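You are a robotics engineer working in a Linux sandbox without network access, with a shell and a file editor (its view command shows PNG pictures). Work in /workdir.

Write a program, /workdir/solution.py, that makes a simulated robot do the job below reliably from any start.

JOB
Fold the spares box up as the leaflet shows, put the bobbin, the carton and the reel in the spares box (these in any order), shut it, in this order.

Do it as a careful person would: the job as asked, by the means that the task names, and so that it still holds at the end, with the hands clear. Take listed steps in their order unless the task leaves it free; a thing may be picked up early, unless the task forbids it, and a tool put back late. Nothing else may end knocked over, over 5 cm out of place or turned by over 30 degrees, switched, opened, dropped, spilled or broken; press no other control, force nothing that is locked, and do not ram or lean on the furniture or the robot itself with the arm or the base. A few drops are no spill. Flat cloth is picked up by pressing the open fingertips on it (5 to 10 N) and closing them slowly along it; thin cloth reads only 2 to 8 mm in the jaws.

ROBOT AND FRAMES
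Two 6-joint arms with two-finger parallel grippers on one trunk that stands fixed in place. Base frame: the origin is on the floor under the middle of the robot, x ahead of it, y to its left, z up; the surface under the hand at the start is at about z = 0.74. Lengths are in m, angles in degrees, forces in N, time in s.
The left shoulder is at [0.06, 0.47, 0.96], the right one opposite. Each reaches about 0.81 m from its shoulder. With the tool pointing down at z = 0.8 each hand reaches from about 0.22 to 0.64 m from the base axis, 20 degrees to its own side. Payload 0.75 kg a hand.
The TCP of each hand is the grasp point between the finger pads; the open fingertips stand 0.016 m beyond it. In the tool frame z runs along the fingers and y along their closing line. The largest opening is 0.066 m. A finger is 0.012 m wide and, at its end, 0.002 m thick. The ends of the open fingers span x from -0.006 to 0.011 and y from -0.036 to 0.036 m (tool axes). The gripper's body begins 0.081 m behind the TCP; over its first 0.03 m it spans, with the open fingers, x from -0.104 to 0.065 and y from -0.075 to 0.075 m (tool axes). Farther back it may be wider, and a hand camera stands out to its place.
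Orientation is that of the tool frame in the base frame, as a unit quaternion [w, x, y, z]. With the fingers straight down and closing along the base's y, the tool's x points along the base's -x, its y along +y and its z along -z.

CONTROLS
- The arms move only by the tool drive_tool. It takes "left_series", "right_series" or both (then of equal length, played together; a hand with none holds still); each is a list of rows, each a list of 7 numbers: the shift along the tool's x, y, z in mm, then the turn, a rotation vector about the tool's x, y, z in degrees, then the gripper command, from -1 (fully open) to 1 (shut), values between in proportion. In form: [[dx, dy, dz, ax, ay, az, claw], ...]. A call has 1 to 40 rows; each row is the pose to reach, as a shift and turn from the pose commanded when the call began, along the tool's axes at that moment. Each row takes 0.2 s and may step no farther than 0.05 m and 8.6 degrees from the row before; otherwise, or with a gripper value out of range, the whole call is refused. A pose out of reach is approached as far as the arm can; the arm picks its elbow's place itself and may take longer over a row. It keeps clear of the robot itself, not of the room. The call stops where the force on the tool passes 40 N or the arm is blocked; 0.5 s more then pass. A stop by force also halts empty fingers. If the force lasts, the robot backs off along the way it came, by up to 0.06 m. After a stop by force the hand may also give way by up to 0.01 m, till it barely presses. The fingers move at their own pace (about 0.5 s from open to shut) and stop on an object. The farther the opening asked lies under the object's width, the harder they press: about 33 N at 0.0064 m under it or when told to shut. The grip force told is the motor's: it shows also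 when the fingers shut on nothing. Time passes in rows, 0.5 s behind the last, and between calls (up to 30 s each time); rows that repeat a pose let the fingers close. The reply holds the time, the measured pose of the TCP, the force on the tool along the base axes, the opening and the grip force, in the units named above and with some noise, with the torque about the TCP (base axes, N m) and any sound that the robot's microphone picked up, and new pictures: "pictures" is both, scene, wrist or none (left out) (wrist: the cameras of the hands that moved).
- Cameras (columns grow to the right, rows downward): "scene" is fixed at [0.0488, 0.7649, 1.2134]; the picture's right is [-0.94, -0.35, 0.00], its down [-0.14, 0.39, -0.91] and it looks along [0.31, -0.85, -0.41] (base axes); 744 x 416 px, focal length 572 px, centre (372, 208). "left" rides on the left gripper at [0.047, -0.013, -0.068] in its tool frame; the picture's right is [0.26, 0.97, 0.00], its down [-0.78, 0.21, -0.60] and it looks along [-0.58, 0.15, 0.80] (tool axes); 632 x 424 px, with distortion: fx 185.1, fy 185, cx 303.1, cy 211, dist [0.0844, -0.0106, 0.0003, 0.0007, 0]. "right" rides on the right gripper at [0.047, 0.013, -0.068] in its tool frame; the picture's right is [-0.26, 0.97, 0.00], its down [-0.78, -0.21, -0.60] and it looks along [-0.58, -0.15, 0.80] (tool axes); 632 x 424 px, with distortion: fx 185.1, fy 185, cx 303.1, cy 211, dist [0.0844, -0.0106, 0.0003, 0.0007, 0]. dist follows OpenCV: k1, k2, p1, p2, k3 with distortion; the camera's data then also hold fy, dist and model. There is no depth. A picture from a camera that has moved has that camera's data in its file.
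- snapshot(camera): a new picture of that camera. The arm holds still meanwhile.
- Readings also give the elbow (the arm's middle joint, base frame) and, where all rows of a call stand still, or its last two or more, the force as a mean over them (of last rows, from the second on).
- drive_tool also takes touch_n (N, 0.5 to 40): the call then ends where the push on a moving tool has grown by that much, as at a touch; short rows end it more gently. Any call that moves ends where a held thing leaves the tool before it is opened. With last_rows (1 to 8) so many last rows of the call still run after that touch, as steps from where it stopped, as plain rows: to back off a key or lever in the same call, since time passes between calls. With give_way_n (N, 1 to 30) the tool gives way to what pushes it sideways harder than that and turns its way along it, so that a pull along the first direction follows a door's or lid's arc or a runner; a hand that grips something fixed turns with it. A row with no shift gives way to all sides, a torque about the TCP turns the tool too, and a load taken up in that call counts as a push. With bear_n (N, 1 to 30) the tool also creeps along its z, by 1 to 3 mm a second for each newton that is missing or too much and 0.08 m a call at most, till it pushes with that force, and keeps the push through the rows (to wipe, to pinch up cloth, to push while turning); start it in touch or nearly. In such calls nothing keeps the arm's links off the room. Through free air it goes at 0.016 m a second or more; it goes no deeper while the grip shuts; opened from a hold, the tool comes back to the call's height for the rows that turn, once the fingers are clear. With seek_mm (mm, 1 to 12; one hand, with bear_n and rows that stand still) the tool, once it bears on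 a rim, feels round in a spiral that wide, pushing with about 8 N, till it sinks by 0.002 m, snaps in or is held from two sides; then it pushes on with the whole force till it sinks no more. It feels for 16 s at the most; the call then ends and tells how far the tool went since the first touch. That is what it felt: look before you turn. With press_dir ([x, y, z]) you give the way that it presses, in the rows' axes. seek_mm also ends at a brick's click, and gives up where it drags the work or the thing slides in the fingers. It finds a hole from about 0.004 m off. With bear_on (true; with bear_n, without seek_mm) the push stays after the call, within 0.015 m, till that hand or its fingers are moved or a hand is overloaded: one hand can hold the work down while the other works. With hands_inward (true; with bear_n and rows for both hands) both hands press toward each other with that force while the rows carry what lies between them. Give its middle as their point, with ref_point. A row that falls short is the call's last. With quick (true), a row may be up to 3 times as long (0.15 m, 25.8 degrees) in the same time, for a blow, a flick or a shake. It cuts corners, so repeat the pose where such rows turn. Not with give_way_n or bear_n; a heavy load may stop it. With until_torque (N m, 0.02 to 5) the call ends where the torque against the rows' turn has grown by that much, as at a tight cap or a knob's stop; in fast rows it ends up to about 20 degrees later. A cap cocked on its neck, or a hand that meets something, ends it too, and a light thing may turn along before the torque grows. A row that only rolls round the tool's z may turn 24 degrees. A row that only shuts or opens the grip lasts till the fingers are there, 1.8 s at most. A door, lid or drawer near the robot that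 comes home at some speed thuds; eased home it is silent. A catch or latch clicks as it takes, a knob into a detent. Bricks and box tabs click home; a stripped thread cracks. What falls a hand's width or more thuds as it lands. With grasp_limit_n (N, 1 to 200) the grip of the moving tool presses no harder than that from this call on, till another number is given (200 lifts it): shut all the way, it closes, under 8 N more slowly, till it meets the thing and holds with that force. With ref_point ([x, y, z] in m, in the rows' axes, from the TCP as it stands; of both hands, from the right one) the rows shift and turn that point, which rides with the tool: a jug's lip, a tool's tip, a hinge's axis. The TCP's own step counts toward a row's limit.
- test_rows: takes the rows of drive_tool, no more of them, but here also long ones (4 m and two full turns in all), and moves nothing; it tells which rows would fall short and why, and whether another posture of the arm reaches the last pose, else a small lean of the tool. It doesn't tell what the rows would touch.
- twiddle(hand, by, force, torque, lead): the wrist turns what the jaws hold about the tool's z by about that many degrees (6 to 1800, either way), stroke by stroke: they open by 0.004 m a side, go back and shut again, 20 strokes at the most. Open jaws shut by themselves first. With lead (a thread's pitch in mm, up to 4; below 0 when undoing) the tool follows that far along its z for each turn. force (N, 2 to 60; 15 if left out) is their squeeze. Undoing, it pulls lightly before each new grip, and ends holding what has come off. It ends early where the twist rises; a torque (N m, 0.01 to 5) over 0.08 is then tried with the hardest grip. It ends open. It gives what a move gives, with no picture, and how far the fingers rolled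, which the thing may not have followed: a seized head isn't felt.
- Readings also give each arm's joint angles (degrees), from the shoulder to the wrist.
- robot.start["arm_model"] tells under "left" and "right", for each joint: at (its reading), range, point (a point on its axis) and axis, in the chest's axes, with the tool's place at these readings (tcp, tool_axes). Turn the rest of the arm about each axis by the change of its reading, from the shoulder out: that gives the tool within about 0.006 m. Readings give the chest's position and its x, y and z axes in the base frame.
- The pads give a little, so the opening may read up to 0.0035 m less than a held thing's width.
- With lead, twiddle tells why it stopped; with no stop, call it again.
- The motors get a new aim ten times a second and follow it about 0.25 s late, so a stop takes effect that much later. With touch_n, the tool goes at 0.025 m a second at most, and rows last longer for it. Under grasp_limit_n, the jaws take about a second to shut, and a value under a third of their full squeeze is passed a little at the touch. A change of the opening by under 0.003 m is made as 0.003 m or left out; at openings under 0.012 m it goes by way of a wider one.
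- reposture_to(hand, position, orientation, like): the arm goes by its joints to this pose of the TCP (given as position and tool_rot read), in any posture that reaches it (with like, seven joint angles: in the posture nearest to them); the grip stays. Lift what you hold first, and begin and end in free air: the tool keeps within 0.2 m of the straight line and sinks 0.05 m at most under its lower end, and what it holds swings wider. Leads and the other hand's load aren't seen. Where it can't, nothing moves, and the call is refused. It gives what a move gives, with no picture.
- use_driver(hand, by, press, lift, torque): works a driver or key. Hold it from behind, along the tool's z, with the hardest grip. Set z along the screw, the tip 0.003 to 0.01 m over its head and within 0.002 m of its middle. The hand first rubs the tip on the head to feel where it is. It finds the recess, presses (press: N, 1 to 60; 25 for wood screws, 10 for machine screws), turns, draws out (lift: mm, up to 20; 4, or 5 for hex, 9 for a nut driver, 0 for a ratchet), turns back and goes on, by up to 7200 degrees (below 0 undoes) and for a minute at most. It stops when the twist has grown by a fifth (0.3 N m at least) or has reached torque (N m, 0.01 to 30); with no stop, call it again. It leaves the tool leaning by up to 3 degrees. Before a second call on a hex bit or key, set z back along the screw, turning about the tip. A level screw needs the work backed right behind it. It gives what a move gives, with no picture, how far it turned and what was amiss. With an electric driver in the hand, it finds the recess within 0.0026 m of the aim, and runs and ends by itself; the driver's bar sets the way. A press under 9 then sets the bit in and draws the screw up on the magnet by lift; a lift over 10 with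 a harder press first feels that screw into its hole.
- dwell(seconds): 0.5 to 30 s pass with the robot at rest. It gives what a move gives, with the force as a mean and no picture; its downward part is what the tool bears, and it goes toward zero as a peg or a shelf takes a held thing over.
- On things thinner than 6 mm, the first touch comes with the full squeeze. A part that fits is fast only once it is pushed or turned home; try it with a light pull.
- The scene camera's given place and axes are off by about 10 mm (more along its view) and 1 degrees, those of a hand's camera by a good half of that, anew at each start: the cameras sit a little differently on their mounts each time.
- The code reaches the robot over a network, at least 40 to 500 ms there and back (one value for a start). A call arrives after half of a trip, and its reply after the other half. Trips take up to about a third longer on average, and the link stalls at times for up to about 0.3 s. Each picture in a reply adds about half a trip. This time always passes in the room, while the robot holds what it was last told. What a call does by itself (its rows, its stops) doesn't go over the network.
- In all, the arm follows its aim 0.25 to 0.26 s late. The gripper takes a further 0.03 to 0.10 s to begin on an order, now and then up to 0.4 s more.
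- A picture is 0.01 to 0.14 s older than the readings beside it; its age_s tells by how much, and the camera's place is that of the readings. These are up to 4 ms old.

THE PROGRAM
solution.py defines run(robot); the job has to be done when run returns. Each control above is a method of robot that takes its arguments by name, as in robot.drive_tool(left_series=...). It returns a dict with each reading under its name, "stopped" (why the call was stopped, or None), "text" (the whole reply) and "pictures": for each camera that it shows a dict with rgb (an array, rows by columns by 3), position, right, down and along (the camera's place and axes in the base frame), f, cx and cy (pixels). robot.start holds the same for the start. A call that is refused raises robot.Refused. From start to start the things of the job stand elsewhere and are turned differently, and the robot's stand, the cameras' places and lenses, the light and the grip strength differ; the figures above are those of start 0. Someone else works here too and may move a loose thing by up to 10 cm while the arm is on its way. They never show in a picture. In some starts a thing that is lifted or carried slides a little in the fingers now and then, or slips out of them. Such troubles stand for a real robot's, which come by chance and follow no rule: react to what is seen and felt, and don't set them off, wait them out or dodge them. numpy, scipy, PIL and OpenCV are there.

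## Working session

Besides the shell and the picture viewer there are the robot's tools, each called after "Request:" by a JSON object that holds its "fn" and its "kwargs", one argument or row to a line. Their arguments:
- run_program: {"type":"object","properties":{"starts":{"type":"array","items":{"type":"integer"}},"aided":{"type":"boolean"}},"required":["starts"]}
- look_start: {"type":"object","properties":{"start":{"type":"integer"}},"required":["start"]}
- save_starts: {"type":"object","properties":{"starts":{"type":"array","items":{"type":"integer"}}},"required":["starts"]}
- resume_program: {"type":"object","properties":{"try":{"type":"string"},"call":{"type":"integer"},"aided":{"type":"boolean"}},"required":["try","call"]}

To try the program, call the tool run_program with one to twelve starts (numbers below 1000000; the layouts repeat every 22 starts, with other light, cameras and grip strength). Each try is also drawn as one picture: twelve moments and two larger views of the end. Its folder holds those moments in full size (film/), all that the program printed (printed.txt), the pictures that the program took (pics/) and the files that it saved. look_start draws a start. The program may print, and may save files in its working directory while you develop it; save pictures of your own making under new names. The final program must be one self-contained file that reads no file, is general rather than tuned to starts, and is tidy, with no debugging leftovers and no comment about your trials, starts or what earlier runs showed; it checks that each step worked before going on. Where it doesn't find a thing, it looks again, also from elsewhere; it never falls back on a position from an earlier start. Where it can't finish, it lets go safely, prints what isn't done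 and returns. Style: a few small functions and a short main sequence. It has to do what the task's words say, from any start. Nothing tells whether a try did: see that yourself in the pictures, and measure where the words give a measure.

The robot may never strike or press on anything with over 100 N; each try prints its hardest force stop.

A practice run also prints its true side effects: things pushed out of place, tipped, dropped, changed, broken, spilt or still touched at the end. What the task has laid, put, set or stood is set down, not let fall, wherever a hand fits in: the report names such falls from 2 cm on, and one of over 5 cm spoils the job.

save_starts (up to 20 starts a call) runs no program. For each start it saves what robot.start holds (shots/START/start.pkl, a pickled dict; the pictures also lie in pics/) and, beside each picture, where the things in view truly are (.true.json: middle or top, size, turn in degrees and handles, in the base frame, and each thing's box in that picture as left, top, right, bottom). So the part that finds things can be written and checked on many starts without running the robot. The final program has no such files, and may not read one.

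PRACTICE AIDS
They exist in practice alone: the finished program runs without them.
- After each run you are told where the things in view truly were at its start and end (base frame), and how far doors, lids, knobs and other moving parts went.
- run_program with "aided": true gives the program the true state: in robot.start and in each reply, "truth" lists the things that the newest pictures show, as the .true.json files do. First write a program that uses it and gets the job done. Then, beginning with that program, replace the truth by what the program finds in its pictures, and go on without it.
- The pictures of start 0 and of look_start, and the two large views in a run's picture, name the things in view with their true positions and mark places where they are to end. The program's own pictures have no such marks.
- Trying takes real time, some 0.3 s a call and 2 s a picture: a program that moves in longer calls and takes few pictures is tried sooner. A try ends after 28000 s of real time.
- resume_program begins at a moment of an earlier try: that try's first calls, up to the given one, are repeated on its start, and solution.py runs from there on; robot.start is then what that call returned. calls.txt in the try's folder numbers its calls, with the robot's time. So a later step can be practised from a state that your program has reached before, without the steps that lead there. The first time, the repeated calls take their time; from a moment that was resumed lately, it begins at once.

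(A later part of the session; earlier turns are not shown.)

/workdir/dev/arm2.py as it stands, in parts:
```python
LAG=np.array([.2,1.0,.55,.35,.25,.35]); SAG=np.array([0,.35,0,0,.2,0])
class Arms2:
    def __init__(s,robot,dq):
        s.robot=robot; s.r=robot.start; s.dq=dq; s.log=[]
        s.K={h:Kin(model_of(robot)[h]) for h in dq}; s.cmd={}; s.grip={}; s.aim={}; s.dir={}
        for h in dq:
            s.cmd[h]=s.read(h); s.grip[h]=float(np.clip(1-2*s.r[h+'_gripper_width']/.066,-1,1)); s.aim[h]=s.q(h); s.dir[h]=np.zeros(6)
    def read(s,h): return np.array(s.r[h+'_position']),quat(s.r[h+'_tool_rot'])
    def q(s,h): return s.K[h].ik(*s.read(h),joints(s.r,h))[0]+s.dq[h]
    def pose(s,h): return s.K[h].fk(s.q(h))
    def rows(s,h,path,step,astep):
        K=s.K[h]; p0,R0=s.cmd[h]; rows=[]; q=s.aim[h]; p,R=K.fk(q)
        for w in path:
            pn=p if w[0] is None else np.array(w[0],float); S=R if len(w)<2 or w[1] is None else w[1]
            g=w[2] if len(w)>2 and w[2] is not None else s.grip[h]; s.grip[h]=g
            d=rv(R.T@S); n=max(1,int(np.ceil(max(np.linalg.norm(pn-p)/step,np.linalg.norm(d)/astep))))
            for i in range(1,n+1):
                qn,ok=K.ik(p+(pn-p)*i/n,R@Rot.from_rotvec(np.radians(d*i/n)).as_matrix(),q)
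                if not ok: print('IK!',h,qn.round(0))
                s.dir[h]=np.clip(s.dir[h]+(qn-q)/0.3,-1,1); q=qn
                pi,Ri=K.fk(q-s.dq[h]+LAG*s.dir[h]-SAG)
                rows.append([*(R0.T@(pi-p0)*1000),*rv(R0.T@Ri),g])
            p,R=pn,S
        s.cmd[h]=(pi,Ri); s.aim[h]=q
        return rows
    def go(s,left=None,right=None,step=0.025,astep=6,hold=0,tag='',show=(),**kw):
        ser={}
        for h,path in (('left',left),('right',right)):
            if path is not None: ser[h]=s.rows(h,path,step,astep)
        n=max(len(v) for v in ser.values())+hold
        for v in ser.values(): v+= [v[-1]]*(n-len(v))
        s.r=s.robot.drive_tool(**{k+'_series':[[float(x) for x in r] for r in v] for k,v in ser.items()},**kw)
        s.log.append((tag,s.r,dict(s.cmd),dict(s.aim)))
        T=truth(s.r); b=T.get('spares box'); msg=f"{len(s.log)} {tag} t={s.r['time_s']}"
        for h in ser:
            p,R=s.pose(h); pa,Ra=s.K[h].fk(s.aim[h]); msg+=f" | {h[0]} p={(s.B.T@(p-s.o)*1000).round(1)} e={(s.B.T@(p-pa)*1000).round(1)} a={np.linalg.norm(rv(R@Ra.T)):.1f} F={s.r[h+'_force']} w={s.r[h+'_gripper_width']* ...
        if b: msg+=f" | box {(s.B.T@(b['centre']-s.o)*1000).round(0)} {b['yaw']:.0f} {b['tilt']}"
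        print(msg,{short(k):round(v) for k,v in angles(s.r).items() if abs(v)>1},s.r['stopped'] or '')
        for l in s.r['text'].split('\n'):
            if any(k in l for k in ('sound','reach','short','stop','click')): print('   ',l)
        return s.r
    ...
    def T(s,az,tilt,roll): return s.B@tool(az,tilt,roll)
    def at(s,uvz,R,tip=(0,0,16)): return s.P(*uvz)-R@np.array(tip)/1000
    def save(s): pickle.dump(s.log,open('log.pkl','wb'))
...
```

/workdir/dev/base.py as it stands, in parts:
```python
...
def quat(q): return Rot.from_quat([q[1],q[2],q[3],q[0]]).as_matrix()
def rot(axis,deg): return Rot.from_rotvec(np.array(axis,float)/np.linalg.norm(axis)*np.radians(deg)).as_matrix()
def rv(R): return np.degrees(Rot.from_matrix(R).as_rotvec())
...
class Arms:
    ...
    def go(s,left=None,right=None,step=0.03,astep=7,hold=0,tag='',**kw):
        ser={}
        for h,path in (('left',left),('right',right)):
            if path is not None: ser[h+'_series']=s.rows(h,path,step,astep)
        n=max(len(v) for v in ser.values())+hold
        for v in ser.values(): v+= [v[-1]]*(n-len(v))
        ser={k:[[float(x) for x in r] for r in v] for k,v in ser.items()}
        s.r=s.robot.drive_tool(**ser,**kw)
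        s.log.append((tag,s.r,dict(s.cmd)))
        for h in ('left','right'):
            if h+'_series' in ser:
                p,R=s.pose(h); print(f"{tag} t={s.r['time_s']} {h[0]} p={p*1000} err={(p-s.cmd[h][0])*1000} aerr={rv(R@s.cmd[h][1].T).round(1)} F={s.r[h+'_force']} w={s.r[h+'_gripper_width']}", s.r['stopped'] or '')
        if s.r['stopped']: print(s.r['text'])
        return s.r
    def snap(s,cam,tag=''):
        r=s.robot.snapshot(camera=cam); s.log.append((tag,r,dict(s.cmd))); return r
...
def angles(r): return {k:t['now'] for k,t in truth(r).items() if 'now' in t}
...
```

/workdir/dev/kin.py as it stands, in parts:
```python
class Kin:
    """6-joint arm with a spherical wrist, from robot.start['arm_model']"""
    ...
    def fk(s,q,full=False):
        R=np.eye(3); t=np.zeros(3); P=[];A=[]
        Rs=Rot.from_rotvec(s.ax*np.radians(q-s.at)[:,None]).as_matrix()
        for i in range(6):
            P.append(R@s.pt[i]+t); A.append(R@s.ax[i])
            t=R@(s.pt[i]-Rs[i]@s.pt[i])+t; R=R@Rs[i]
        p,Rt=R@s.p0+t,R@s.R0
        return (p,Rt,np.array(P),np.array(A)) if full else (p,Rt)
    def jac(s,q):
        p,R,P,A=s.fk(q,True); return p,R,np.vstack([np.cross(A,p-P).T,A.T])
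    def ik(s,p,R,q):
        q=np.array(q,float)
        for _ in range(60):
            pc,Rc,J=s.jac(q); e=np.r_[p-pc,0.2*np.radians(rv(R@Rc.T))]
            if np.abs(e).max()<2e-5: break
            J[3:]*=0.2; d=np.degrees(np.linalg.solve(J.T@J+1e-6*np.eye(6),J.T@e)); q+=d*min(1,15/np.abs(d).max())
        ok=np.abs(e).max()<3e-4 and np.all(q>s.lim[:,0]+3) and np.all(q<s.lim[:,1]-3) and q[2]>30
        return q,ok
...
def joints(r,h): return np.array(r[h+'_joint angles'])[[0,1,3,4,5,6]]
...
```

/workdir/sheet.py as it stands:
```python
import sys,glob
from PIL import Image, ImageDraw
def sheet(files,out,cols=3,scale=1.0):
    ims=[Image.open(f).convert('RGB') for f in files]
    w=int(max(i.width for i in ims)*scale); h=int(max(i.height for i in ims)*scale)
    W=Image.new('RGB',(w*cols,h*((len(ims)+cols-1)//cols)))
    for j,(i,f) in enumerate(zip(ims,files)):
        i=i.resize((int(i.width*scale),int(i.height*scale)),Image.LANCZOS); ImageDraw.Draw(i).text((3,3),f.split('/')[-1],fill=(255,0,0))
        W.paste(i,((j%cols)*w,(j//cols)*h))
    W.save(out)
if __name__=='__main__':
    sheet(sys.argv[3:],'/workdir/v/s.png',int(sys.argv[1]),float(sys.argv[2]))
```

```bash
cd /workdir; python3 - <<'E'
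import re
s=open('dev/arm2.py').read()
s=s.replace("class Arms2:","KP=np.array([180,190,170,60,90,15.])\nclass Arms2:")
s=s.replace("s.aim={}; s.dir={}","s.aim={}; s.dir={}; s.F={h:np.zeros(3) for h in dq}")
s=s.replace("            d=rv(R.T@S); n=","            F0=s.F[h]; F1=s.F[h]=F0 if len(w)<4 or w[3] is None else s.B@np.array(w[3],float)\n            d=rv(R.T@S); n=")
s=s.replace("np.linalg.norm(d)/astep))))\n            for i in range(1,n+1):\n                qn","np.linalg.norm(d)/astep,np.linalg.norm(F1-F0)/5))))\n            for i in range(1,n+1):\n                qn")
s=s.replace("pi,Ri=K.fk(q-s.dq[h]+LAG*s.dir[h]-SAG)","pi,Ri=K.fk(q-s.dq[h]+LAG*s.dir[h]-SAG+np.degrees(K.jac(q)[2][:3].T@(F0+(F1-F0)*i/n)/KP))")
s=s.replace("        s.log.append((tag","        if s.r['stopped']:\n            for h in s.dq: s.cmd[h]=s.read(h); s.aim[h]=s.q(h); s.F[h]=np.zeros(3)\n        s.log.append((tag")
s=s.replace("('sound','reach','short','stop','click')","('sound','reach','short','click')")
open('dev/arm2.py','w').write(s)
E
cat > dev/e3.py <<'E'
DQ={'right':np.array([1.06,.29,.19,-2.72,-1.47,0]),'left':np.array([-.27,-.18,.41,.55,-.1,0])}
def run(robot):
    A=Arms2(robot,DQ); A.o=np.array([.360,.0255,.74]); A.B=rot(Z,-11+.44)
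    RR=A.T(90,45,-90); RL=A.T(-90,30,90)
    tip=(0,-34,16)
    A.go(left=[(A.at((0,30,60),RL),RL,1)],right=[(A.at((0,-132,50),RR,tip),RR,-1)],hold=1)
    A.go(left=[(A.at((0,30,4),RL),RL,1)],hold=1,tag='down')
    for f in (5,10,15): A.go(left=[(None,None,1,(0,0,-f))],hold=2,tag='press%d'%f)
    A.go(right=[(A.at((0,-132,10),RR,tip),RR)],tag='down')
    A.go(right=[(A.at((0,-132,0),RR,tip),RR,None,(0,0,-2))],tag='down')
    A.go(right=[(A.at((0,-122,0),RR,tip),RR)],tag='in')
    for f in (2,4,6): A.go(right=[(None,None,None,(0,f,-2))],tag='in')
    A.go(right=[(None,None,None,(0,6,0))],tag='in',pictures='wrist')
    for a in (5,10,20,35,50,70,90):
        A.go(right=[(A.at((0,-76-(45 if a<30 else 35)*np.cos(np.radians(a)),(45 if a<30 else 35)*np.sin(np.radians(a))),RR,tip),RR,None,(0,6 if a<30 else 2,0))],tag='arc%d'%a,pictures='wrist' if a in (20,50,90) else 'none')
    A.go(right=[(A.at((0,-135,35),RR,tip),RR,None,(0,0,0))],tag='back',pictures='both')
    A.go(right=[(None,)],hold=20,tag='wait')
    A.save()
E
./mk dev/base.py dev/kin.py dev/arm2.py dev/e3.py
```

```text
(no output)
```

Request:
{"fn": "run_program", "kwargs": {
  "starts": [20],
  "aided": true
}}

```text
start 20: the program ran to its end; ended at 27 s after 21 calls; force stops 0; side effects: spares is still touched; picture: runs/007_start20/film.png
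truly, at the start (base frame, m): spares box middle [0.359, 0.026, 0.741], turned -101.0 degrees; bobbin middle [0.453, 0.191, 0.749], turned -82.0 degrees; spares box inside top [0.361, 0.025, 0.743], turned -101.0 degrees; carton middle [0.53, 0.168, 0.748], turned 8.0 degrees; reel middle [0.463, -0.172, 0.749], turned -161.0 degrees; spares box left side middle [0.378, 0.123, 0.741], turned to -0.0 degrees (shut 90.0, open 0.0); spares box left front ear middle [0.288, 0.14, 0.741], turned to -0.0 degrees (shut 90.0, open 0.0); spares box left back ear middle [0.465, 0.106, 0.741], turned to 0.0 degrees (shut 90.0, open 0.0); spares box right side middle [0.341, -0.072, 0.741], turned to -0.0 degrees (shut 90.0, open 0.0); spares box front wall middle [0.272, 0.042, 0.741], turned to -0.0 degrees (shut 90.0, open 0.0); spares box right back ear middle [0.428, -0.088, 0.741], turned to 0.0 degrees (shut 90.0, open 0.0); spares box back wall middle [0.447, 0.009, 0.741], turned to -0.0 degrees (shut 90.0, open 0.0); spares box right front ear middle [0.251, -0.055, 0.741], turned to -0.0 degrees (shut 90.0, open 0.0); spares box wall top middle [0.246, 0.047, 0.741], turned to -0.0 degrees (shut 90.0, open 0.0); spares box left lid wing middle [0.549, 0.08, 0.741], turned to 0.0 degrees (shut 90.0, open 0.0); spares box inner wall middle [0.221, 0.052, 0.741], turned to 0.0 degrees (shut 90.0, open 0.0)
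truly, at the end (base frame, m): spares box middle [0.366, 0.032, 0.741], turned -98.0 degrees; bobbin middle [0.453, 0.191, 0.749], turned -82.0 degrees; spares box inside top [0.368, 0.032, 0.743], turned -98.0 degrees; carton middle [0.53, 0.168, 0.748], turned 8.0 degrees; reel middle [0.463, -0.172, 0.749], turned -161.0 degrees; spares box left side middle [0.381, 0.13, 0.742], turned to 0.3 degrees (shut 90.0, open 0.0); spares box right side middle [0.352, -0.066, 0.742], turned to 2.6 degrees (shut 90.0, open 0.0); spares box back wall middle [0.455, 0.02, 0.742], turned to 0.4 degrees (shut 90.0, open 0.0); spares box front wall middle [0.278, 0.045, 0.742], turned to 0.2 degrees (shut 90.0, open 0.0); spares box left back ear middle [0.468, 0.118, 0.742], turned to 0.2 degrees (shut 90.0, open 0.0); spares box left front ear middle [0.29, 0.143, 0.742], turned to 0.2 degrees (shut 90.0, open 0.0); spares box right front ear middle [0.261, -0.053, 0.742], turned to -0.0 degrees (shut 90.0, open 0.0); spares box wall top middle [0.252, 0.049, 0.742], turned to -0.1 degrees (shut 90.0, open 0.0); spares box right back ear middle [0.44, -0.078, 0.743], turned to 0.2 degrees (shut 90.0, open 0.0); spares box inner wall middle [0.227, 0.052, 0.742], turned to -0.0 degrees (shut 90.0, open 0.0); spares box lid middle [0.538, 0.008, 0.742], turned to -0.4 degrees (shut 90.0, open 0.0)
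truly, parts that move: spares box left side turns from 90 (shut) to 0 (open) degrees: -0 at the start, -0 to 0.3 on the way, 0.3 at the end; spares box left front ear turns from 90 (shut) to 0 (open) degrees: -0 at the start, -0 to 0.2 on the way, 0.2 at the end; spares box left back ear turns from 90 (shut) to 0 (open) degrees: 0 at the start, 0 to 0.2 on the way, 0.2 at the end; spares box right side turns from 90 (shut) to 0 (open) degrees: -0 at the start, -0.1 to 14.3 on the way, 2.6 at the end; spares box front wall turns from 90 (shut) to 0 (open) degrees: -0 at the start, -0 to 0.2 on the way, 0.2 at the end; spares box right back ear turns from 90 (shut) to 0 (open) degrees: 0 at the start, 0 to 0.2 on the way, 0.2 at the end; spares box back wall turns from 90 (shut) to 0 (open) degrees: -0 at the start, -0 to 0.4 on the way, 0.4 at the end; spares box right front ear turns from 90 (shut) to 0 (open) degrees: -0 at the start, -0 to 0.1 on the way, -0 at the end
-101 0 {} 
2 down t=3.9 | l p=[-0.7 38.4 18. ] e=[-0.7  0.4  0.1] a=0.3 F=[-4.0, 5.0, 3.8] w=0 | box [-1. -1.  1.] -101 0 {} 
3 press5 t=5.2 | l p=[ 0.4 37.5 17.4] e=[ 0.4 -0.5 -0.4] a=0.2 F=[-1.1, 4.0, 12.4] w=0 | box [ 0. -1.  1.] -101 0 {} 
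4 press10 t=6.4 | l p=[ 0.4 37.5 17.4] e=[ 0.4 -0.5 -0.5] a=0.2 F=[2.0, 0.2, 16.9] w=0 | box [ 0. -1.  1.] -101 0 {} 
5 press15 t=7.7 | l p=[ 0.4 37.5 17.2] e=[ 0.4 -0.5 -0.6] a=0.2 F=[4.8, -1.6, 24.2] w=0 | box [ 0. -1.  1.] -101 0 {} 
6 down t=8.9 | r p=[  -0.2 -121.4   45.9] e=[-0.2 -2.1  0.5] a=0.5 F=[-3.7, -2.7, 2.9] w=66 | box [ 0. -1.  1.] -101 0 {} 
7 down t=9.8 | r p=[   0.5 -120.5   35. ] e=[ 0.5 -1.3 -0.4] a=0.3 F=[-3.0, -2.0, 2.3] w=66 | box [ 0. -1.  1.] -101 0 {} 
8 in t=10.7 | r p=[  -1.9 -111.    36.1] e=[-1.9 -1.7  0.8] a=0.7 F=[-1.9, -3.5, 2.9] w=66 | box [ 0. -1.  1.] -101 0 {} 
9 in t=11.5 | r p=[  -2.1 -110.1   35.7] e=[-2.1 -0.9  0.4] a=0.7 F=[-6.3, -10.5, 5.1] w=66 | box [ 0. -1.  1.] -101 0 {} 
10 in t=12.4 | r p=[  -1.9 -110.    35.7] e=[-1.9 -0.7  0.4] a=0.8 F=[-9.3, -16.3, 9.0] w=66 | box [ 0. -1.  1.] -101 0 {} 
11 in t=13.2 | r p=[  -1.6 -109.7   35.6] e=[-1.6 -0.5  0.3] a=0.8 F=[-12.5, -19.5, 12.5] w=66 | box [ 0. -0.  1.] -101 0 {} 
12 in t=14.1 | r p=[  -1.1 -109.6   35.5] e=[-1.1 -0.3  0.1] a=0.6 F=[-12.8, -21.3, 12.1] w=66 | box [ 1. -0.  1.] -100 0 {} 
13 arc5 t=15.1 | r p=[  -0.2 -109.1   35.7] e=[-0.2 -1.  -3.5] a=0.9 F=[-5.5, -17.3, -2.6] w=66 | box [ 1. -0.  1.] -100 0 {} 
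14 arc10 t=15.9 | r p=[   0.5 -108.7   36.6] e=[ 0.5 -1.1 -6.5] a=0.8 F=[-3.8, -12.7, -4.7] w=66 | box [1. 1. 1.] -100 0 {} 
15 arc20 t=16.8 | r p=[   0.9 -107.8   43.5] e=[ 0.9 -2.2 -7.2] a=0.8 F=[-4.0, -13.5, -3.9] w=66 | box [1. 1. 1.] -100 0 {'RS': 10} 
16 arc35 t=17.7 | r p=[   4.5 -104.8   44.9] e=[  4.5 -12.8 -10.5] a=2.2 F=[-10.8, -26.0, 3.0] w=66 | box [3. 2. 1.] -99 0 {'RS': 12} 
17 arc50 t=18.6 | r p=[   6.5 -101.8   46.4] e=[  6.5 -16.1 -15.8] a=3.0 F=[-7.6, -28.7, -0.8] w=66 | box [3. 4. 1.] -99 0 {'RS': 14} 
18 arc70 t=19.5 | r p=[  1.1 -71.6  69.8] e=[1.1 3.7 1.6] a=0.7 F=[-0.2, 0.8, -2.6] w=66 | box [5. 8. 1.] -98 0 {'RS': 2} 
19 arc90 t=20.5 | r p=[  0.  -59.3  71.8] e=[0.  4.  1.4] a=0.4 F=[-2.8, -4.9, 1.9] w=66 | box [5. 8. 1.] -98 0 {'RS': 2} 
20 back t=21.8 | r p=[   2.1 -122.    71.1] e=[2.1 0.2 0.8] a=0.4 F=[3.0, 3.2, -2.9] w=66 | box [5. 8. 1.] -98 0 {'RS': 2} 
21 wait t=26.8 | r p=[   1.6 -123.7   71.6] e=[ 1.6 -1.4  1.2] a=0.5 F=[2.8, 2.6, -3.0] w=66 | box [5. 7. 1.] -98 0 {'RS': 3}
```

```bash
cd /workdir; d=$(ls -d runs/* | tail -1); head -12 $d/printed.txt | cut -c1-250;  python3 sheet.py 3 0.9 $(ls $d/pics/*.png | tail -n +4)
```

```text
1  t=2.5 | l p=[-0.1 39.5 70.5] e=[-0.1  1.5 -3.4] a=0.6 F=[-3.9, 3.6, 2.2] w=0 | r p=[  -2.3 -120.6   85.6] e=[-2.3 -1.4  0.3] a=0.2 F=[0.1, 1.5, 1.3] w=66 | box [-1.  0.  1.] -101 0 {} 
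2 down t=3.9 | l p=[-0.7 38.4 18. ] e=[-0.7  0.4  0.1] a=0.3 F=[-4.0, 5.0, 3.8] w=0 | box [-1. -1.  1.] -101 0 {} 
3 press5 t=5.2 | l p=[ 0.4 37.5 17.4] e=[ 0.4 -0.5 -0.4] a=0.2 F=[-1.1, 4.0, 12.4] w=0 | box [ 0. -1.  1.] -101 0 {} 
4 press10 t=6.4 | l p=[ 0.4 37.5 17.4] e=[ 0.4 -0.5 -0.5] a=0.2 F=[2.0, 0.2, 16.9] w=0 | box [ 0. -1.  1.] -101 0 {} 
5 press15 t=7.7 | l p=[ 0.4 37.5 17.2] e=[ 0.4 -0.5 -0.6] a=0.2 F=[4.8, -1.6, 24.2] w=0 | box [ 0. -1.  1.] -101 0 {} 
6 down t=8.9 | r p=[  -0.2 -121.4   45.9] e=[-0.2 -2.1  0.5] a=0.5 F=[-3.7, -2.7, 2.9] w=66 | box [ 0. -1.  1.] -101 0 {} 
7 down t=9.8 | r p=[   0.5 -120.5   35. ] e=[ 0.5 -1.3 -0.4] a=0.3 F=[-3.0, -2.0, 2.3] w=66 | box [ 0. -1.  1.] -101 0 {} 
8 in t=10.7 | r p=[  -1.9 -111.    36.1] e=[-1.9 -1.7  0.8] a=0.7 F=[-1.9, -3.5, 2.9] w=66 | box [ 0. -1.  1.] -101 0 {} 
9 in t=11.5 | r p=[  -2.1 -110.1   35.7] e=[-2.1 -0.9  0.4] a=0.7 F=[-6.3, -10.5, 5.1] w=66 | box [ 0. -1.  1.] -101 0 {} 
10 in t=12.4 | r p=[  -1.9 -110.    35.7] e=[-1.9 -0.7  0.4] a=0.8 F=[-9.3, -16.3, 9.0] w=66 | box [ 0. -1.  1.] -101 0 {} 
11 in t=13.2 | r p=[  -1.6 -109.7   35.6] e=[-1.6 -0.5  0.3] a=0.8 F=[-12.5, -19.5, 12.5] w=66 | box [ 0. -0.  1.] -101 0 {} 
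12 in t=14.1 | r p=[  -1.1 -109.6   35.5] e=[-1.1 -0.3  0.1] a=0.6 F=[-12.8, -21.3, 12.1] w=66 | box [ 1. -0.  1.] -100 0 {} 
```

View /workdir/v/s.png

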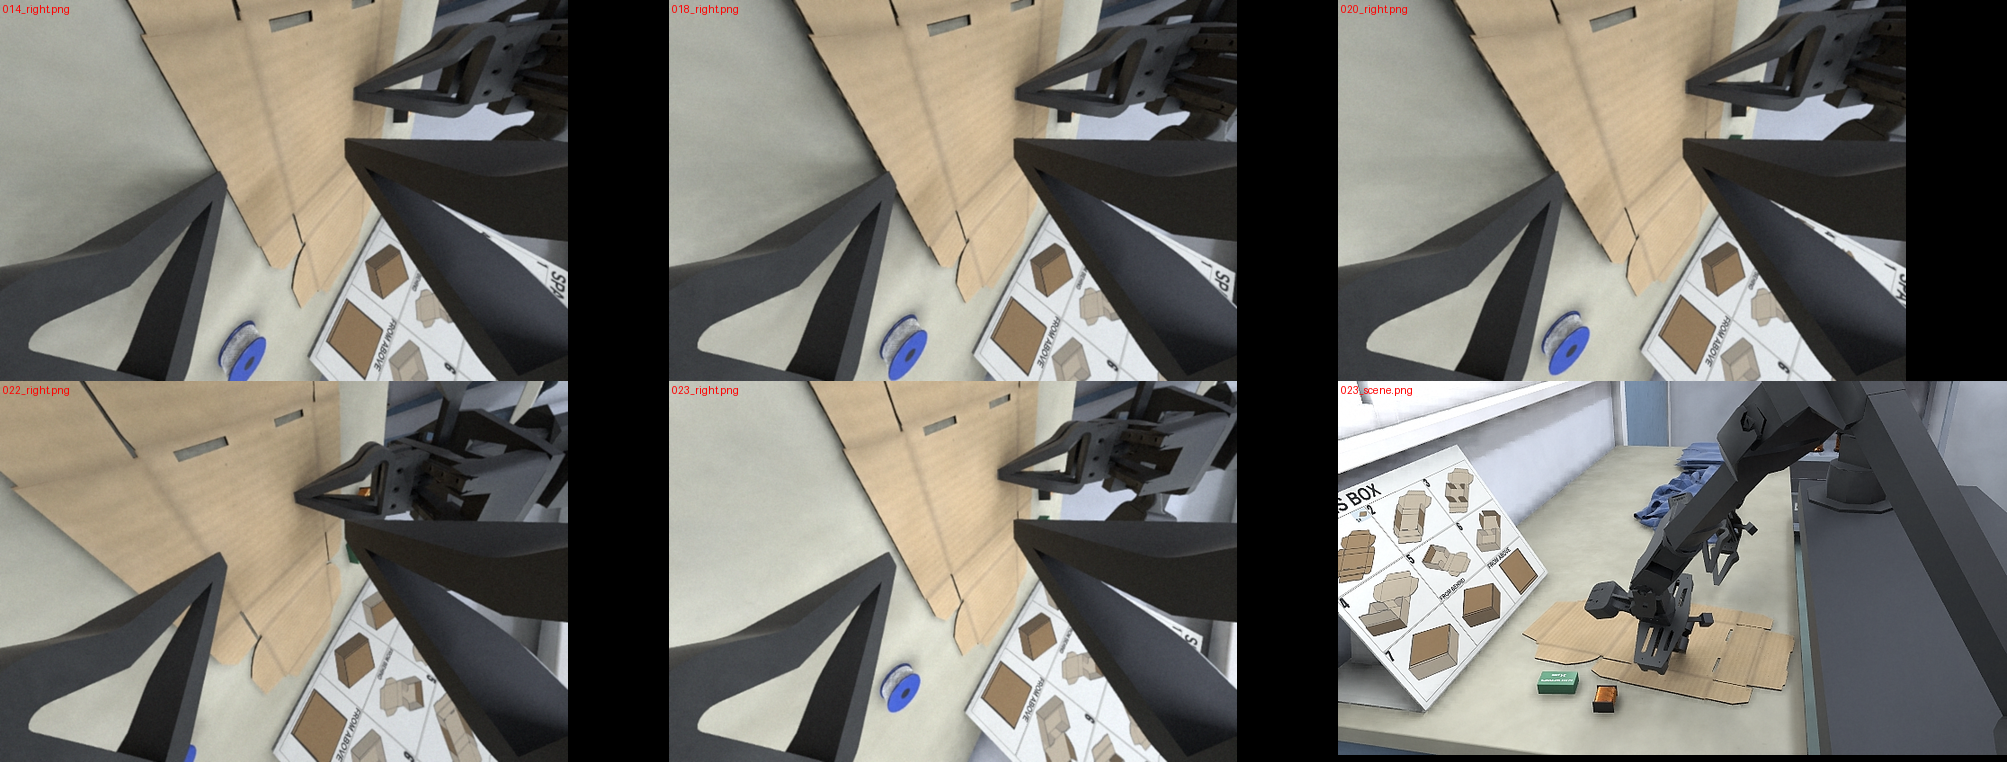

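```bash
cd /workdir; python3 - <<'E'
exec(open('dev/base.py').read()); exec(open('dev/kin.py').read())
log=pickle.load(open('runs/007_start20/log.pkl','rb'))
s=pickle.load(open('shots/20/start.pkl','rb'))
K={h:Kin(s['arm_model'][h]) for h in ('left','right')}
np.set_printoptions(precision=2,suppress=True,linewidth=200,formatter={'float':lambda x:'%6.2f'%x})
for h,sl in (('left',slice(1,5)),('right',slice(5,18))):
  for t,r,c,a in log[sl]:
    q=joints(r,h); qm,_=K[h].ik(np.array(r[h+'_position']),quat(r[h+'_tool_rot']),q); qc,_=K[h].ik(*c[h],q)
    J=K[h].jac(qm)[2]; print('%7s'%t,'err',qm-qc,'tau',J.T@np.r_[r[h+'_force'],r[h+'_moment']],'d',(np.array(r[h+'_position'])-c[h][0])*1000,r[h+'_force'])
  print(q);print(J)
E
```

```text
   down err [ -0.22  -0.67  -0.09  -0.64   0.75   0.73] tau [  0.22  -0.49   1.62  -0.28   1.13  -0.03] d [  1.37   0.55   5.79] [-4.0, 5.0, 3.8]
 press5 err [ -0.12  -1.35  -0.54  -0.12   0.21   0.48] tau [ -0.77  -5.60  -1.93   0.35   0.37  -0.02] d [  6.35  -5.08  14.14] [-1.1, 4.0, 12.4]
press10 err [ -0.16  -2.08  -0.94   0.45   0.24   0.05] tau [ -0.71  -8.75  -4.89   0.91  -0.11  -0.09] d [ 10.55  -9.73  22.74] [2.0, 0.2, 16.9]
press15 err [ -0.14  -2.83  -1.39   0.69   0.21   0.22] tau [ -1.28 -13.04  -8.03   1.48  -0.60  -0.07] d [ 14.86 -14.60  31.18] [4.8, -1.6, 24.2]
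[ 43.90  41.20  95.00  46.10  35.30  -3.80]
[[ -0.41  -0.15  -0.28  -0.01  -0.20  -0.00]
 [ -0.31   0.14   0.27  -0.10   0.03   0.00]
 [ -0.00  -0.51  -0.26   0.06   0.00  -0.00]
 [  0.00   0.69   0.69  -0.50   0.11   0.09]
 [  0.00   0.72   0.72   0.48   0.86   0.49]
 [ -1.00   0.00  -0.00   0.72  -0.50   0.87]]
   down err [  0.14  -1.02   0.44  -0.82  -0.34   1.05] tau [  0.58  -0.48   1.15  -0.30   0.12  -0.05] d [ -1.52  -0.44   4.99] [-3.7, -2.7, 2.9]
   down err [  0.02  -0.97   0.39  -1.04   0.03   1.14] tau [  0.47  -0.36   0.92  -0.20   0.07  -0.00] d [ -1.47  -0.00   5.47] [-3.0, -2.0, 2.3]
     in err [  0.09  -1.46   0.80  -0.02  -0.12   0.67] tau [ -0.20  -0.81   0.64  -0.10   0.24  -0.00] d [ -1.13  -0.52   8.21] [-1.9, -3.5, 2.9]
     in err [  0.04  -1.25   0.77  -0.64  -0.38   0.94] tau [ -0.46  -0.14   3.56  -0.59  -0.18   0.04] d [ -1.56  -1.90   5.69] [-6.3, -10.5, 5.1]
     in err [ -0.10  -1.14   0.93  -0.87  -0.54   1.35] tau [ -1.02  -0.64   5.25  -0.79  -0.39   0.13] d [ -1.67  -4.08   3.55] [-9.3, -16.3, 9.0]
     in err [ -0.24  -1.00   1.07  -1.02  -0.69   1.42] tau [ -0.81  -1.23   6.40  -1.04  -0.52   0.13] d [ -1.67  -6.16   1.30] [-12.5, -19.5, 12.5]
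     in err [ -0.37  -0.61   1.18  -1.05  -0.60   1.19] tau [ -1.22  -0.62   7.24  -1.19  -0.95   0.11] d [ -2.43  -7.95  -2.37] [-12.8, -21.3, 12.1]
   arc5 err [ -0.52   1.92   0.93  -1.14  -0.52   0.93] tau [ -2.66   4.64   7.62  -1.15  -2.16   0.07] d [ -5.56 -12.49 -22.64] [-5.5, -17.3, -2.6]
  arc10 err [ -0.62   2.51   0.82  -0.37  -0.31  -0.26] tau [ -2.03   4.53   6.10  -0.99  -1.88  -0.06] d [ -4.76 -12.77 -26.12] [-3.8, -12.7, -4.7]
  arc20 err [ -0.74   2.51   1.02   0.02  -0.21  -0.55] tau [ -2.22   4.38   6.34  -0.94  -1.81   0.08] d [ -4.30 -13.70 -26.80] [-4.0, -13.5, -3.9]
  arc35 err [ -1.28   0.46   1.94   0.03  -0.62  -0.88] tau [ -3.19   3.53  10.00  -1.61  -1.95  -0.01] d [  0.10 -18.00 -14.71] [-10.8, -26.0, 3.0]
  arc50 err [ -1.62   2.32   1.90  -1.10  -0.80   0.01] tau [ -5.20   5.45  11.06  -1.81  -2.83  -0.05] d [ -0.96 -23.84 -32.07] [-7.6, -28.7, -0.8]
  arc70 err [  0.08   1.29   0.21   0.67  -0.44  -0.36] tau [  0.19   1.27   0.64  -0.08  -0.28   0.01] d [ -1.89  -3.25 -12.83] [-0.2, 0.8, -2.6]
[ 46.70  30.20 111.70 100.80  23.00 -32.30]
[[ -0.43  -0.10  -0.26   0.05  -0.15  -0.00]
 [  0.30  -0.10  -0.27   0.03   0.11  -0.00]
 [  0.00  -0.51  -0.31   0.05   0.08  -0.00]
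 [  0.00  -0.73  -0.73   0.42   0.67   0.15]
 [  0.00   0.69   0.69   0.45   0.44   0.72]
 [  1.00   0.00  -0.00  -0.79   0.61  -0.68]]
```

```bash
cd /workdir; sed -i 's/KP=np.array(\[180,190,170,60,90,15.\])/KP=np.array([170,250,390,70,170,15.])/' dev/arm2.py
cat > dev/e3.py <<'E'
DQ={'right':np.array([1.06,.29,.19,-2.72,-1.47,0]),'left':np.array([-.27,-.18,.41,.55,-.1,0])}
def cs(a): return np.cos(np.radians(a)),np.sin(np.radians(a))
def run(robot):
    A=Arms2(robot,DQ); A.o=np.array([.360,.0255,.74]); A.B=rot(Z,-11+.44)
    RR=A.T(90,40,-90); RL=A.T(-90,35,90)
    tip=(0,-33,16)
    A.go(left=[(A.at((0,50,40),RL),RL,1),(A.at((0,50,4),RL),RL,1),(None,None,1,(0,0,-18))],right=[(A.at((0,-130,40),RR,tip),RR,-1)],hold=1)
    A.go(right=[(A.at((0,-130,10),RR,tip),RR),(A.at((0,-130,1),RR,tip),RR,None,(0,0,-2))],tag='down')
    A.go(right=[(A.at((0,-121.5,1.5),RR,tip),RR),(None,None,None,(0,8,0))],tag='in')
    for a in (5,10,15,20,30,40,50):
        c,s=cs(a)
        A.go(right=[(A.at((0,-76.3-45*c,1.5+45*s),RR,tip),RR,None,(0,8*c,-8*s+2))],tag='arc%d'%a,pictures='wrist' if a in (20,50) else 'none')
    A.go(right=[(A.at((0,-135,35),RR,tip),RR,None,(0,0,0))],tag='back')
    A.go(right=[(None,)],hold=5,tag='wait')
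    RC=A.T(90,40,-90); t2=(0,-2,16)
    for goal in (60,90,120,150):
        A.go(right=[(A.at((0,-135,30),RC,t2),RC,1),(A.at((0,-130,2),RC,t2),RC,1)],tag='down')
        path=[(A.at((0,-112,2),RC,t2),RC)]+[(A.at((0,-76.3-36*cs(a)[0],1.5+36*cs(a)[1]),RC,t2),RC) for a in range(10,goal+1,10)]
        A.go(right=path,tag='fold%d'%goal,pictures='wrist',hold=2)
        A.go(right=[(A.at((0,-76.3-60*cs(goal)[0],70),RC,t2),RC),(A.at((0,-135,70),RC,t2),RC)],tag='back')
        A.go(right=[(None,)],hold=10,tag='wait',pictures='wrist')
    A.go(right=[(None,)],hold=39,tag='wait')
    A.go(right=[(None,)],hold=39,tag='wait')
    A.save()
E
./mk dev/base.py dev/kin.py dev/arm2.py dev/e3.py
cat > last <<'E'
#!/bin/bash
cd /workdir; d=$(ls -d runs/* | tail -1); echo $d; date
python3 sheet.py ${1:-3} ${2:-0.9} $(ls $d/pics/*.png | tail -n +4)
E
chmod +x last
```

```text
(no output)
```

Request:
{"fn": "run_program", "kwargs": {
  "starts": [20],
  "aided": true
}}

```text
start 20: the program ran to its end; ended at 72 s after 30 calls; force stops 0; side effects: spares is still touched; picture: runs/008_start20/film.png
truly, at the start (base frame, m): spares box middle [0.359, 0.026, 0.741], turned -101.0 degrees; bobbin middle [0.453, 0.191, 0.749], turned -82.0 degrees; spares box inside top [0.361, 0.025, 0.743], turned -101.0 degrees; carton middle [0.53, 0.168, 0.748], turned 8.0 degrees; reel middle [0.463, -0.172, 0.749], turned -161.0 degrees; spares box left side middle [0.378, 0.123, 0.741], turned to -0.0 degrees (shut 90.0, open 0.0); spares box left front ear middle [0.288, 0.14, 0.741], turned to -0.0 degrees (shut 90.0, open 0.0); spares box left back ear middle [0.465, 0.106, 0.741], turned to 0.0 degrees (shut 90.0, open 0.0); spares box right side middle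 [0.341, -0.072, 0.741], turned to -0.0 degrees (shut 90.0, open 0.0); spares box front wall middle [0.272, 0.042, 0.741], turned to -0.0 degrees (shut 90.0, open 0.0); spares box right back ear middle [0.428, -0.088, 0.741], turned to 0.0 degrees (shut 90.0, open 0.0); spares box back wall middle [0.447, 0.009, 0.741], turned to -0.0 degrees (shut 90.0, open 0.0); spares box right front ear middle [0.251, -0.055, 0.741], turned to -0.0 degrees (shut 90.0, open 0.0); spares box wall top middle [0.246, 0.047, 0.741], turned to -0.0 degrees (shut 90.0, open 0.0); spares box left lid wing middle [0.549, 0.08, 0.741], turned to 0.0 degrees (shut 90.0, open 0.0); spares box inner wall middle [0.221, 0.052, 0.741], turned to 0.0 degrees (shut 90.0, open 0.0)
truly, at the end (base frame, m): spares box middle [0.36, 0.025, 0.741], turned -101.0 degrees; bobbin middle [0.453, 0.191, 0.749], turned -82.0 degrees; spares box inside top [0.362, 0.024, 0.743], turned -101.0 degrees; carton middle [0.53, 0.168, 0.748], turned 8.0 degrees; reel middle [0.463, -0.172, 0.749], turned -161.0 degrees; spares box left side middle [0.378, 0.122, 0.742], turned to 0.1 degrees (shut 90.0, open 0.0); spares box left back ear middle [0.466, 0.105, 0.742], turned to 0.1 degrees (shut 90.0, open 0.0); spares box right side middle [0.342, -0.073, 0.742], turned to 0.0 degrees (shut 90.0, open 0.0); spares box back wall middle [0.448, 0.008, 0.741], turned to 0.1 degrees (shut 90.0, open 0.0); spares box left front ear middle [0.288, 0.139, 0.742], turned to 0.0 degrees (shut 90.0, open 0.0); spares box front wall middle [0.272, 0.041, 0.742], turned to 0.0 degrees (shut 90.0, open 0.0); spares box right back ear middle [0.429, -0.089, 0.742], turned to 0.0 degrees (shut 90.0, open 0.0); spares box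 wall top middle [0.247, 0.046, 0.742], turned to -0.0 degrees (shut 90.0, open 0.0); spares box right front ear middle [0.251, -0.056, 0.742], turned to -0.0 degrees (shut 90.0, open 0.0); spares box inner wall middle [0.222, 0.051, 0.742], turned to -0.0 degrees (shut 90.0, open 0.0); spares box left lid wing middle [0.549, 0.079, 0.741], turned to 0.0 degrees (shut 90.0, open 0.0)
truly, parts that move: spares box left side turns from 90 (shut) to 0 (open) degrees: -0 at the start, -0 to 0.1 on the way, 0.1 at the end; spares box left front ear turns from 90 (shut) to 0 (open) degrees: -0 at the start, -0 to -0 on the way, 0 at the end; spares box left back ear turns from 90 (shut) to 0 (open) degrees: 0 at the start, 0 to 0.1 on the way, 0.1 at the end; spares box right side turns from 90 (shut) to 0 (open) degrees: -0 at the start, -0 to -0 on the way, 0 at the end; spares box front wall turns from 90 (shut) to 0 (open) degrees: -0 at the start, -0 to -0 on the way, 0 at the end; spares box right back ear turns from 90 (shut) to 0 (open) degrees: 0 at the start, 0 to 0 on the way, 0 at the end; spares box back wall turns from 90 (shut) to 0 (open) degrees: -0 at the start, -0 to 0.1 on the way, 0.1 at the end; spares box right front ear turns from 90 (shut) to 0 (open) degrees: -0 at the start, -0 to -0 on the way, -0 at the end
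=[-0.4, -1.5, -3.5] w=66 | box [ 0. -0.  1.] -101 0 {} 
11 back t=13.7 | r p=[   0.8 -119.2   70.6] e=[0.8 0.8 2.1] a=0.2 F=[4.1, 4.0, -4.1] w=66 | box [ 0. -0.  1.] -101 0 {} 
12 wait t=15.6 | r p=[   0.4 -120.4   70.8] e=[ 0.4 -0.4  2.4] a=0.3 F=[2.9, 4.2, -2.8] w=66 | box [ 0. -0.  1.] -101 0 {} 
13 down t=17.1 | r p=[   1.7 -137.9   17.4] e=[1.7 0.9 1.8] a=0.2 F=[-2.7, -3.8, 2.8] w=0 | box [ 0. -0.  1.] -101 0 {} 
14 fold60 t=19.6 | r p=[   1.4 -102.4   48. ] e=[1.4 0.7 1.8] a=0.3 F=[0.0, -1.0, -3.0] w=0 | box [ 0. -0.  1.] -101 0 {} 
15 back t=21.1 | r p=[  -0.7 -144.3   85.8] e=[-0.7 -0.6  2.3] a=0.3 F=[3.7, 4.0, -3.7] w=0 | box [ 0. -0.  1.] -101 0 {} 
16 wait t=24.0 | r p=[  -1.2 -145.7   85.8] e=[-1.2 -1.9  2.3] a=0.4 F=[2.5, 4.6, -2.8] w=0 | box [ 0. -0.  1.] -101 0 {} 
17 down t=25.6 | r p=[  -0.  -137.7   20. ] e=[-0.   1.1  4.5] a=0.2 F=[-2.6, -3.2, 2.5] w=0 | box [ 0. -0.  1.] -101 0 {} 
18 fold90 t=28.7 | r p=[  0.  -84.5  52.4] e=[0.  0.5 1.4] a=0.3 F=[-4.5, -4.1, 1.7] w=0 | box [ 0. -0.  1.] -101 0 {} 
19 back t=30.4 | r p=[   0.7 -142.2   86.4] e=[0.7 1.6 2.9] a=0.5 F=[3.8, 4.0, -4.2] w=0 | box [ 0. -0.  1.] -101 0 {} 
20 wait t=33.3 | r p=[   0.6 -143.8   86.5] e=[ 0.6 -0.1  3. ] a=0.5 F=[4.4, 4.2, -2.9] w=0 | box [ 0. -0.  1.] -101 0 {} 
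21 down t=34.8 | r p=[   1.  -138.3   18.1] e=[1.  0.5 2.5] a=0.3 F=[-2.1, -2.8, 3.0] w=0 | box [ 0. -0.  1.] -101 0 {} 
22 fold120 t=38.5 | r p=[  1.1 -66.7  45.8] e=[ 1.1  0.3 -0.4] a=0.5 F=[-2.7, -4.0, 2.7] w=0 | box [ 0. -0.  1.] -101 0 {} 
23 back t=40.4 | r p=[   1.2 -143.6   84.4] e=[1.2 0.1 0.9] a=0.1 F=[3.0, 3.9, -1.9] w=0 | box [ 0. -0.  1.] -101 0 {} 
24 wait t=43.3 | r p=[   0.9 -145.2   84. ] e=[ 0.9 -1.5  0.4] a=0.2 F=[3.0, 3.8, -3.7] w=0 | box [ 0. -0.  1.] -101 0 {} 
25 down t=44.9 | r p=[   1.1 -136.6   19.1] e=[1.1 2.1 3.5] a=0.2 F=[-3.3, -2.7, 3.4] w=0 | box [ 0. -0.  1.] -101 0 {} 
26 fold150 t=49.1 | r p=[  0.3 -51.4  34.1] e=[0.3 2.5 1.1] a=0.6 F=[-2.9, -2.2, 3.0] w=0 | box [ 0. -0.  1.] -101 0 {} 
27 back t=51.7 | r p=[  -0.2 -146.2   86.1] e=[-0.2 -2.4  2.6] a=0.5 F=[3.4, 3.6, -4.2] w=0 | box [ 0. -0.  1.] -101 0 {} 
28 wait t=54.5 | r p=[  -0.5 -146.7   86.1] e=[-0.5 -3.   2.6] a=0.2 F=[2.6, 2.5, -3.1] w=0 | box [ 0. -0.  1.] -101 0 {} 
29 wait t=63.3 | r p=[  -0.3 -147.1   87.4] e=[-0.3 -3.3  3.9] a=0.3 F=[1.7, 1.7, -3.3] w=0 | box [ 0. -0.  1.] -101 0 {} 
30 wait t=71.9 | r p=[  -0.1 -146.9   88.5] e=[-0.1 -3.2  4.9] a=0.4 F=[0.2, 1.2, -2.3] w=0 | box [ 0. -0.  1.] -101 0 {}
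```

```bash
cd /workdir; ./last 4 0.7; d=$(ls -d runs/* | tail -1); head -13 $d/printed.txt | cut -c1-250
```

```text
runs/008_start20
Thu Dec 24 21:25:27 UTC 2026
1  t=3.9 | l p=[ 3.5 59.3 16.2] e=[ 3.5  0.1 -0.9] a=0.4 F=[-3.0, 3.1, 19.8] w=0 | r p=[  -3.  -117.3   73.6] e=[-3.  -2.3  0.1] a=0.5 F=[0.3, 1.2, 1.1] w=66 | box [ 0. -0.  1.] -101 0 {} 
2 down t=5.1 | r p=[  -0.9 -118.5   33. ] e=[-0.9 -3.5 -1.4] a=1.0 F=[-5.5, -6.8, 7.2] w=66 | box [ 0. -0.  1.] -101 0 {} 
3 in t=6.4 | r p=[  -2.8 -100.9   38.5] e=[-2.8  5.6  3.5] a=0.6 F=[-3.3, -4.3, 0.7] w=66 | box [ 0. -0.  1.] -101 0 {} 
4 arc5 t=7.2 | r p=[ -2.  -98.8  45.1] e=[-2.   7.3  6.2] a=0.9 F=[0.7, -0.6, -2.2] w=66 | box [ 0. -0.  1.] -101 0 {} 
5 arc10 t=8.1 | r p=[ -1.4 -97.7  49.7] e=[-1.4  7.9  6.9] a=1.1 F=[1.0, 0.8, -3.6] w=66 | box [ 0. -0.  1.] -101 0 {} 
6 arc15 t=9.0 | r p=[ -1.5 -97.2  54. ] e=[-1.5  7.6  7.4] a=1.1 F=[1.6, 0.8, -4.6] w=66 | box [ 0. -0.  1.] -101 0 {} 
7 arc20 t=9.9 | r p=[ -2.4 -97.3  56.1] e=[-2.4  6.3  5.8] a=0.8 F=[0.8, -0.8, -3.9] w=66 | box [ 0. -0.  1.] -101 0 {} 
8 arc30 t=10.8 | r p=[ -2.9 -96.2  61.9] e=[-2.9  4.1  4.4] a=0.3 F=[-0.3, -0.4, -3.4] w=66 | box [ 0. -0.  1.] -101 0 {} 
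9 arc40 t=11.7 | r p=[ -3.  -92.7  67.1] e=[-3.   3.1  3.2] a=0.5 F=[0.3, -0.3, -3.5] w=66 | box [ 0. -0.  1.] -101 0 {} 
10 arc50 t=12.6 | r p=[ -1.3 -87.6  71.3] e=[-1.3  2.6  1.8] a=0.4 F=[-0.4, -1.5, -3.5] w=66 | box [ 0. -0.  1.] -101 0 {} 
11 back t=13.7 | r p=[   0.8 -119.2   70.6] e=[0.8 0.8 2.1] a=0.2 F=[4.1, 4.0, -4.1] w=66 | box [ 0. -0.  1.] -101 0 {} 
12 wait t=15.6 | r p=[   0.4 -120.4   70.8] e=[ 0.4 -0.4  2.4] a=0.3 F=[2.9, 4.2, -2.8] w=66 | box [ 0. -0.  1.] -101 0 {} 
13 down t=17.1 | r p=[   1.7 -137.9   17.4] e=[1.7 0.9 1.8] a=0.2 F=[-2.7, -3.8, 2.8] w=0 | box [ 0. -0.  1.] -101 0 {} 
```

View /workdir/v/s.png

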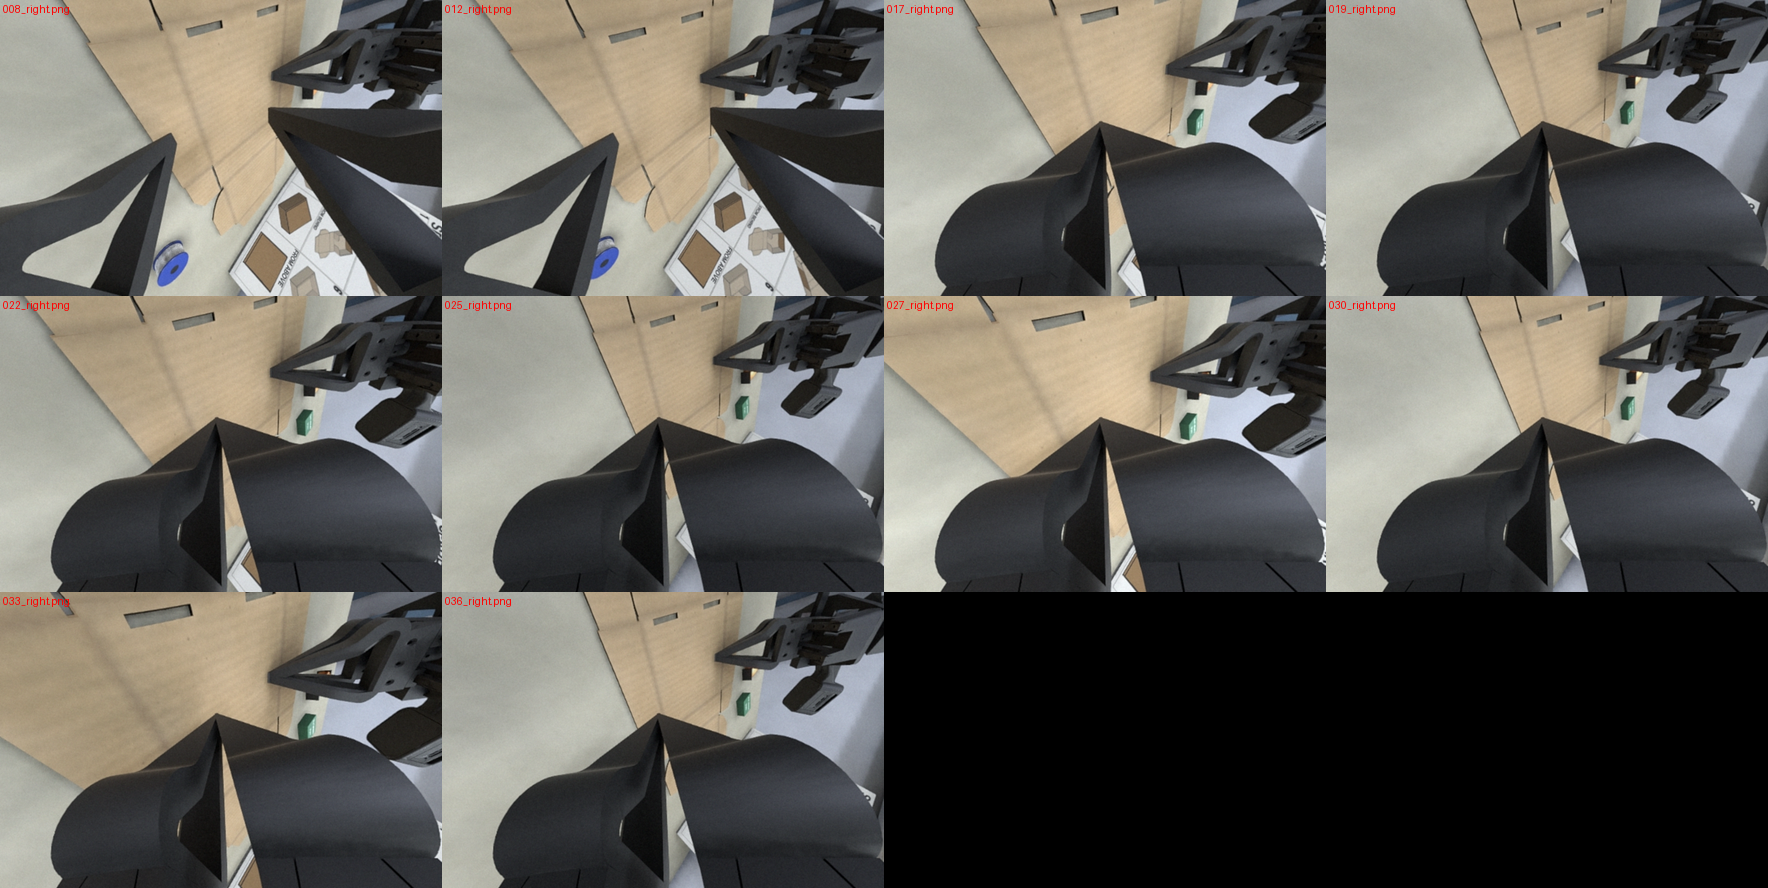

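```bash
cd /workdir; cat > dev/e3.py <<'E'
DQ={'right':np.array([1.06,.29,.19,-2.72,-1.47,0]),'left':np.array([-.27,-.18,.41,.55,-.1,0])}
def cs(a): return np.cos(np.radians(a)),np.sin(np.radians(a))
def run(robot):
    A=Arms2(robot,DQ); A.o=np.array([.360,.0255,.74]); A.B=rot(Z,-11+.44)
    RR=A.T(90,40,-90); RL=A.T(-90,35,90)
    tip=(0,-33,16)
    A.go(left=[(A.at((0,50,40),RL),RL,1),(A.at((0,50,4),RL),RL,1),(None,None,1,(0,0,-18))],right=[(A.at((0,-130,40),RR,tip),RR,-1)],hold=1)
    A.go(right=[(A.at((0,-130,10),RR,tip),RR),(A.at((0,-130,0),RR,tip),RR,None,(0,0,-3))],tag='down')
    A.go(right=[(A.at((0,-121.5,0),RR,tip),RR),(None,None,None,(0,8,-3))],tag='in')
    for a in (0,5,10,15,20,30,40,50):
        c,s=cs(a)
        A.go(right=[(A.at((0,-76.3-45*c,45*s),RR,tip),RR,None,(0,8*c,-8*s))],tag='arc%d'%a,pictures='wrist' if a in (50,) else 'none')
    if angles(A.r)['right side']<20: return
    A.go(right=[(A.at((0,-135,35),RR,tip),RR,None,(0,0,0))],tag='back')
    A.go(right=[(None,)],hold=5,tag='wait')
    RC=A.T(90,40,-90); t2=(0,-2,16)
    for goal in (60,90,120,150):
        A.go(right=[(A.at((0,-135,30),RC,t2),RC,1),(A.at((0,-130,2),RC,t2),RC,1)],tag='down')
        path=[(A.at((0,-112,2),RC,t2),RC)]+[(A.at((0,-76.3-36*cs(a)[0],1.5+36*cs(a)[1]),RC,t2),RC) for a in range(10,goal+1,10)]
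        A.go(right=path,tag='fold%d'%goal,hold=2)
        A.go(right=[(A.at((0,-76.3-60*cs(goal)[0],70),RC,t2),RC),(A.at((0,-135,70),RC,t2),RC)],tag='back')
        A.go(right=[(None,)],hold=10,tag='wait')
    A.go(right=[(None,)],hold=39,tag='wait',pictures='wrist')
    A.save()
E
./mk dev/base.py dev/kin.py dev/arm2.py dev/e3.py
```

```text
(no output)
```

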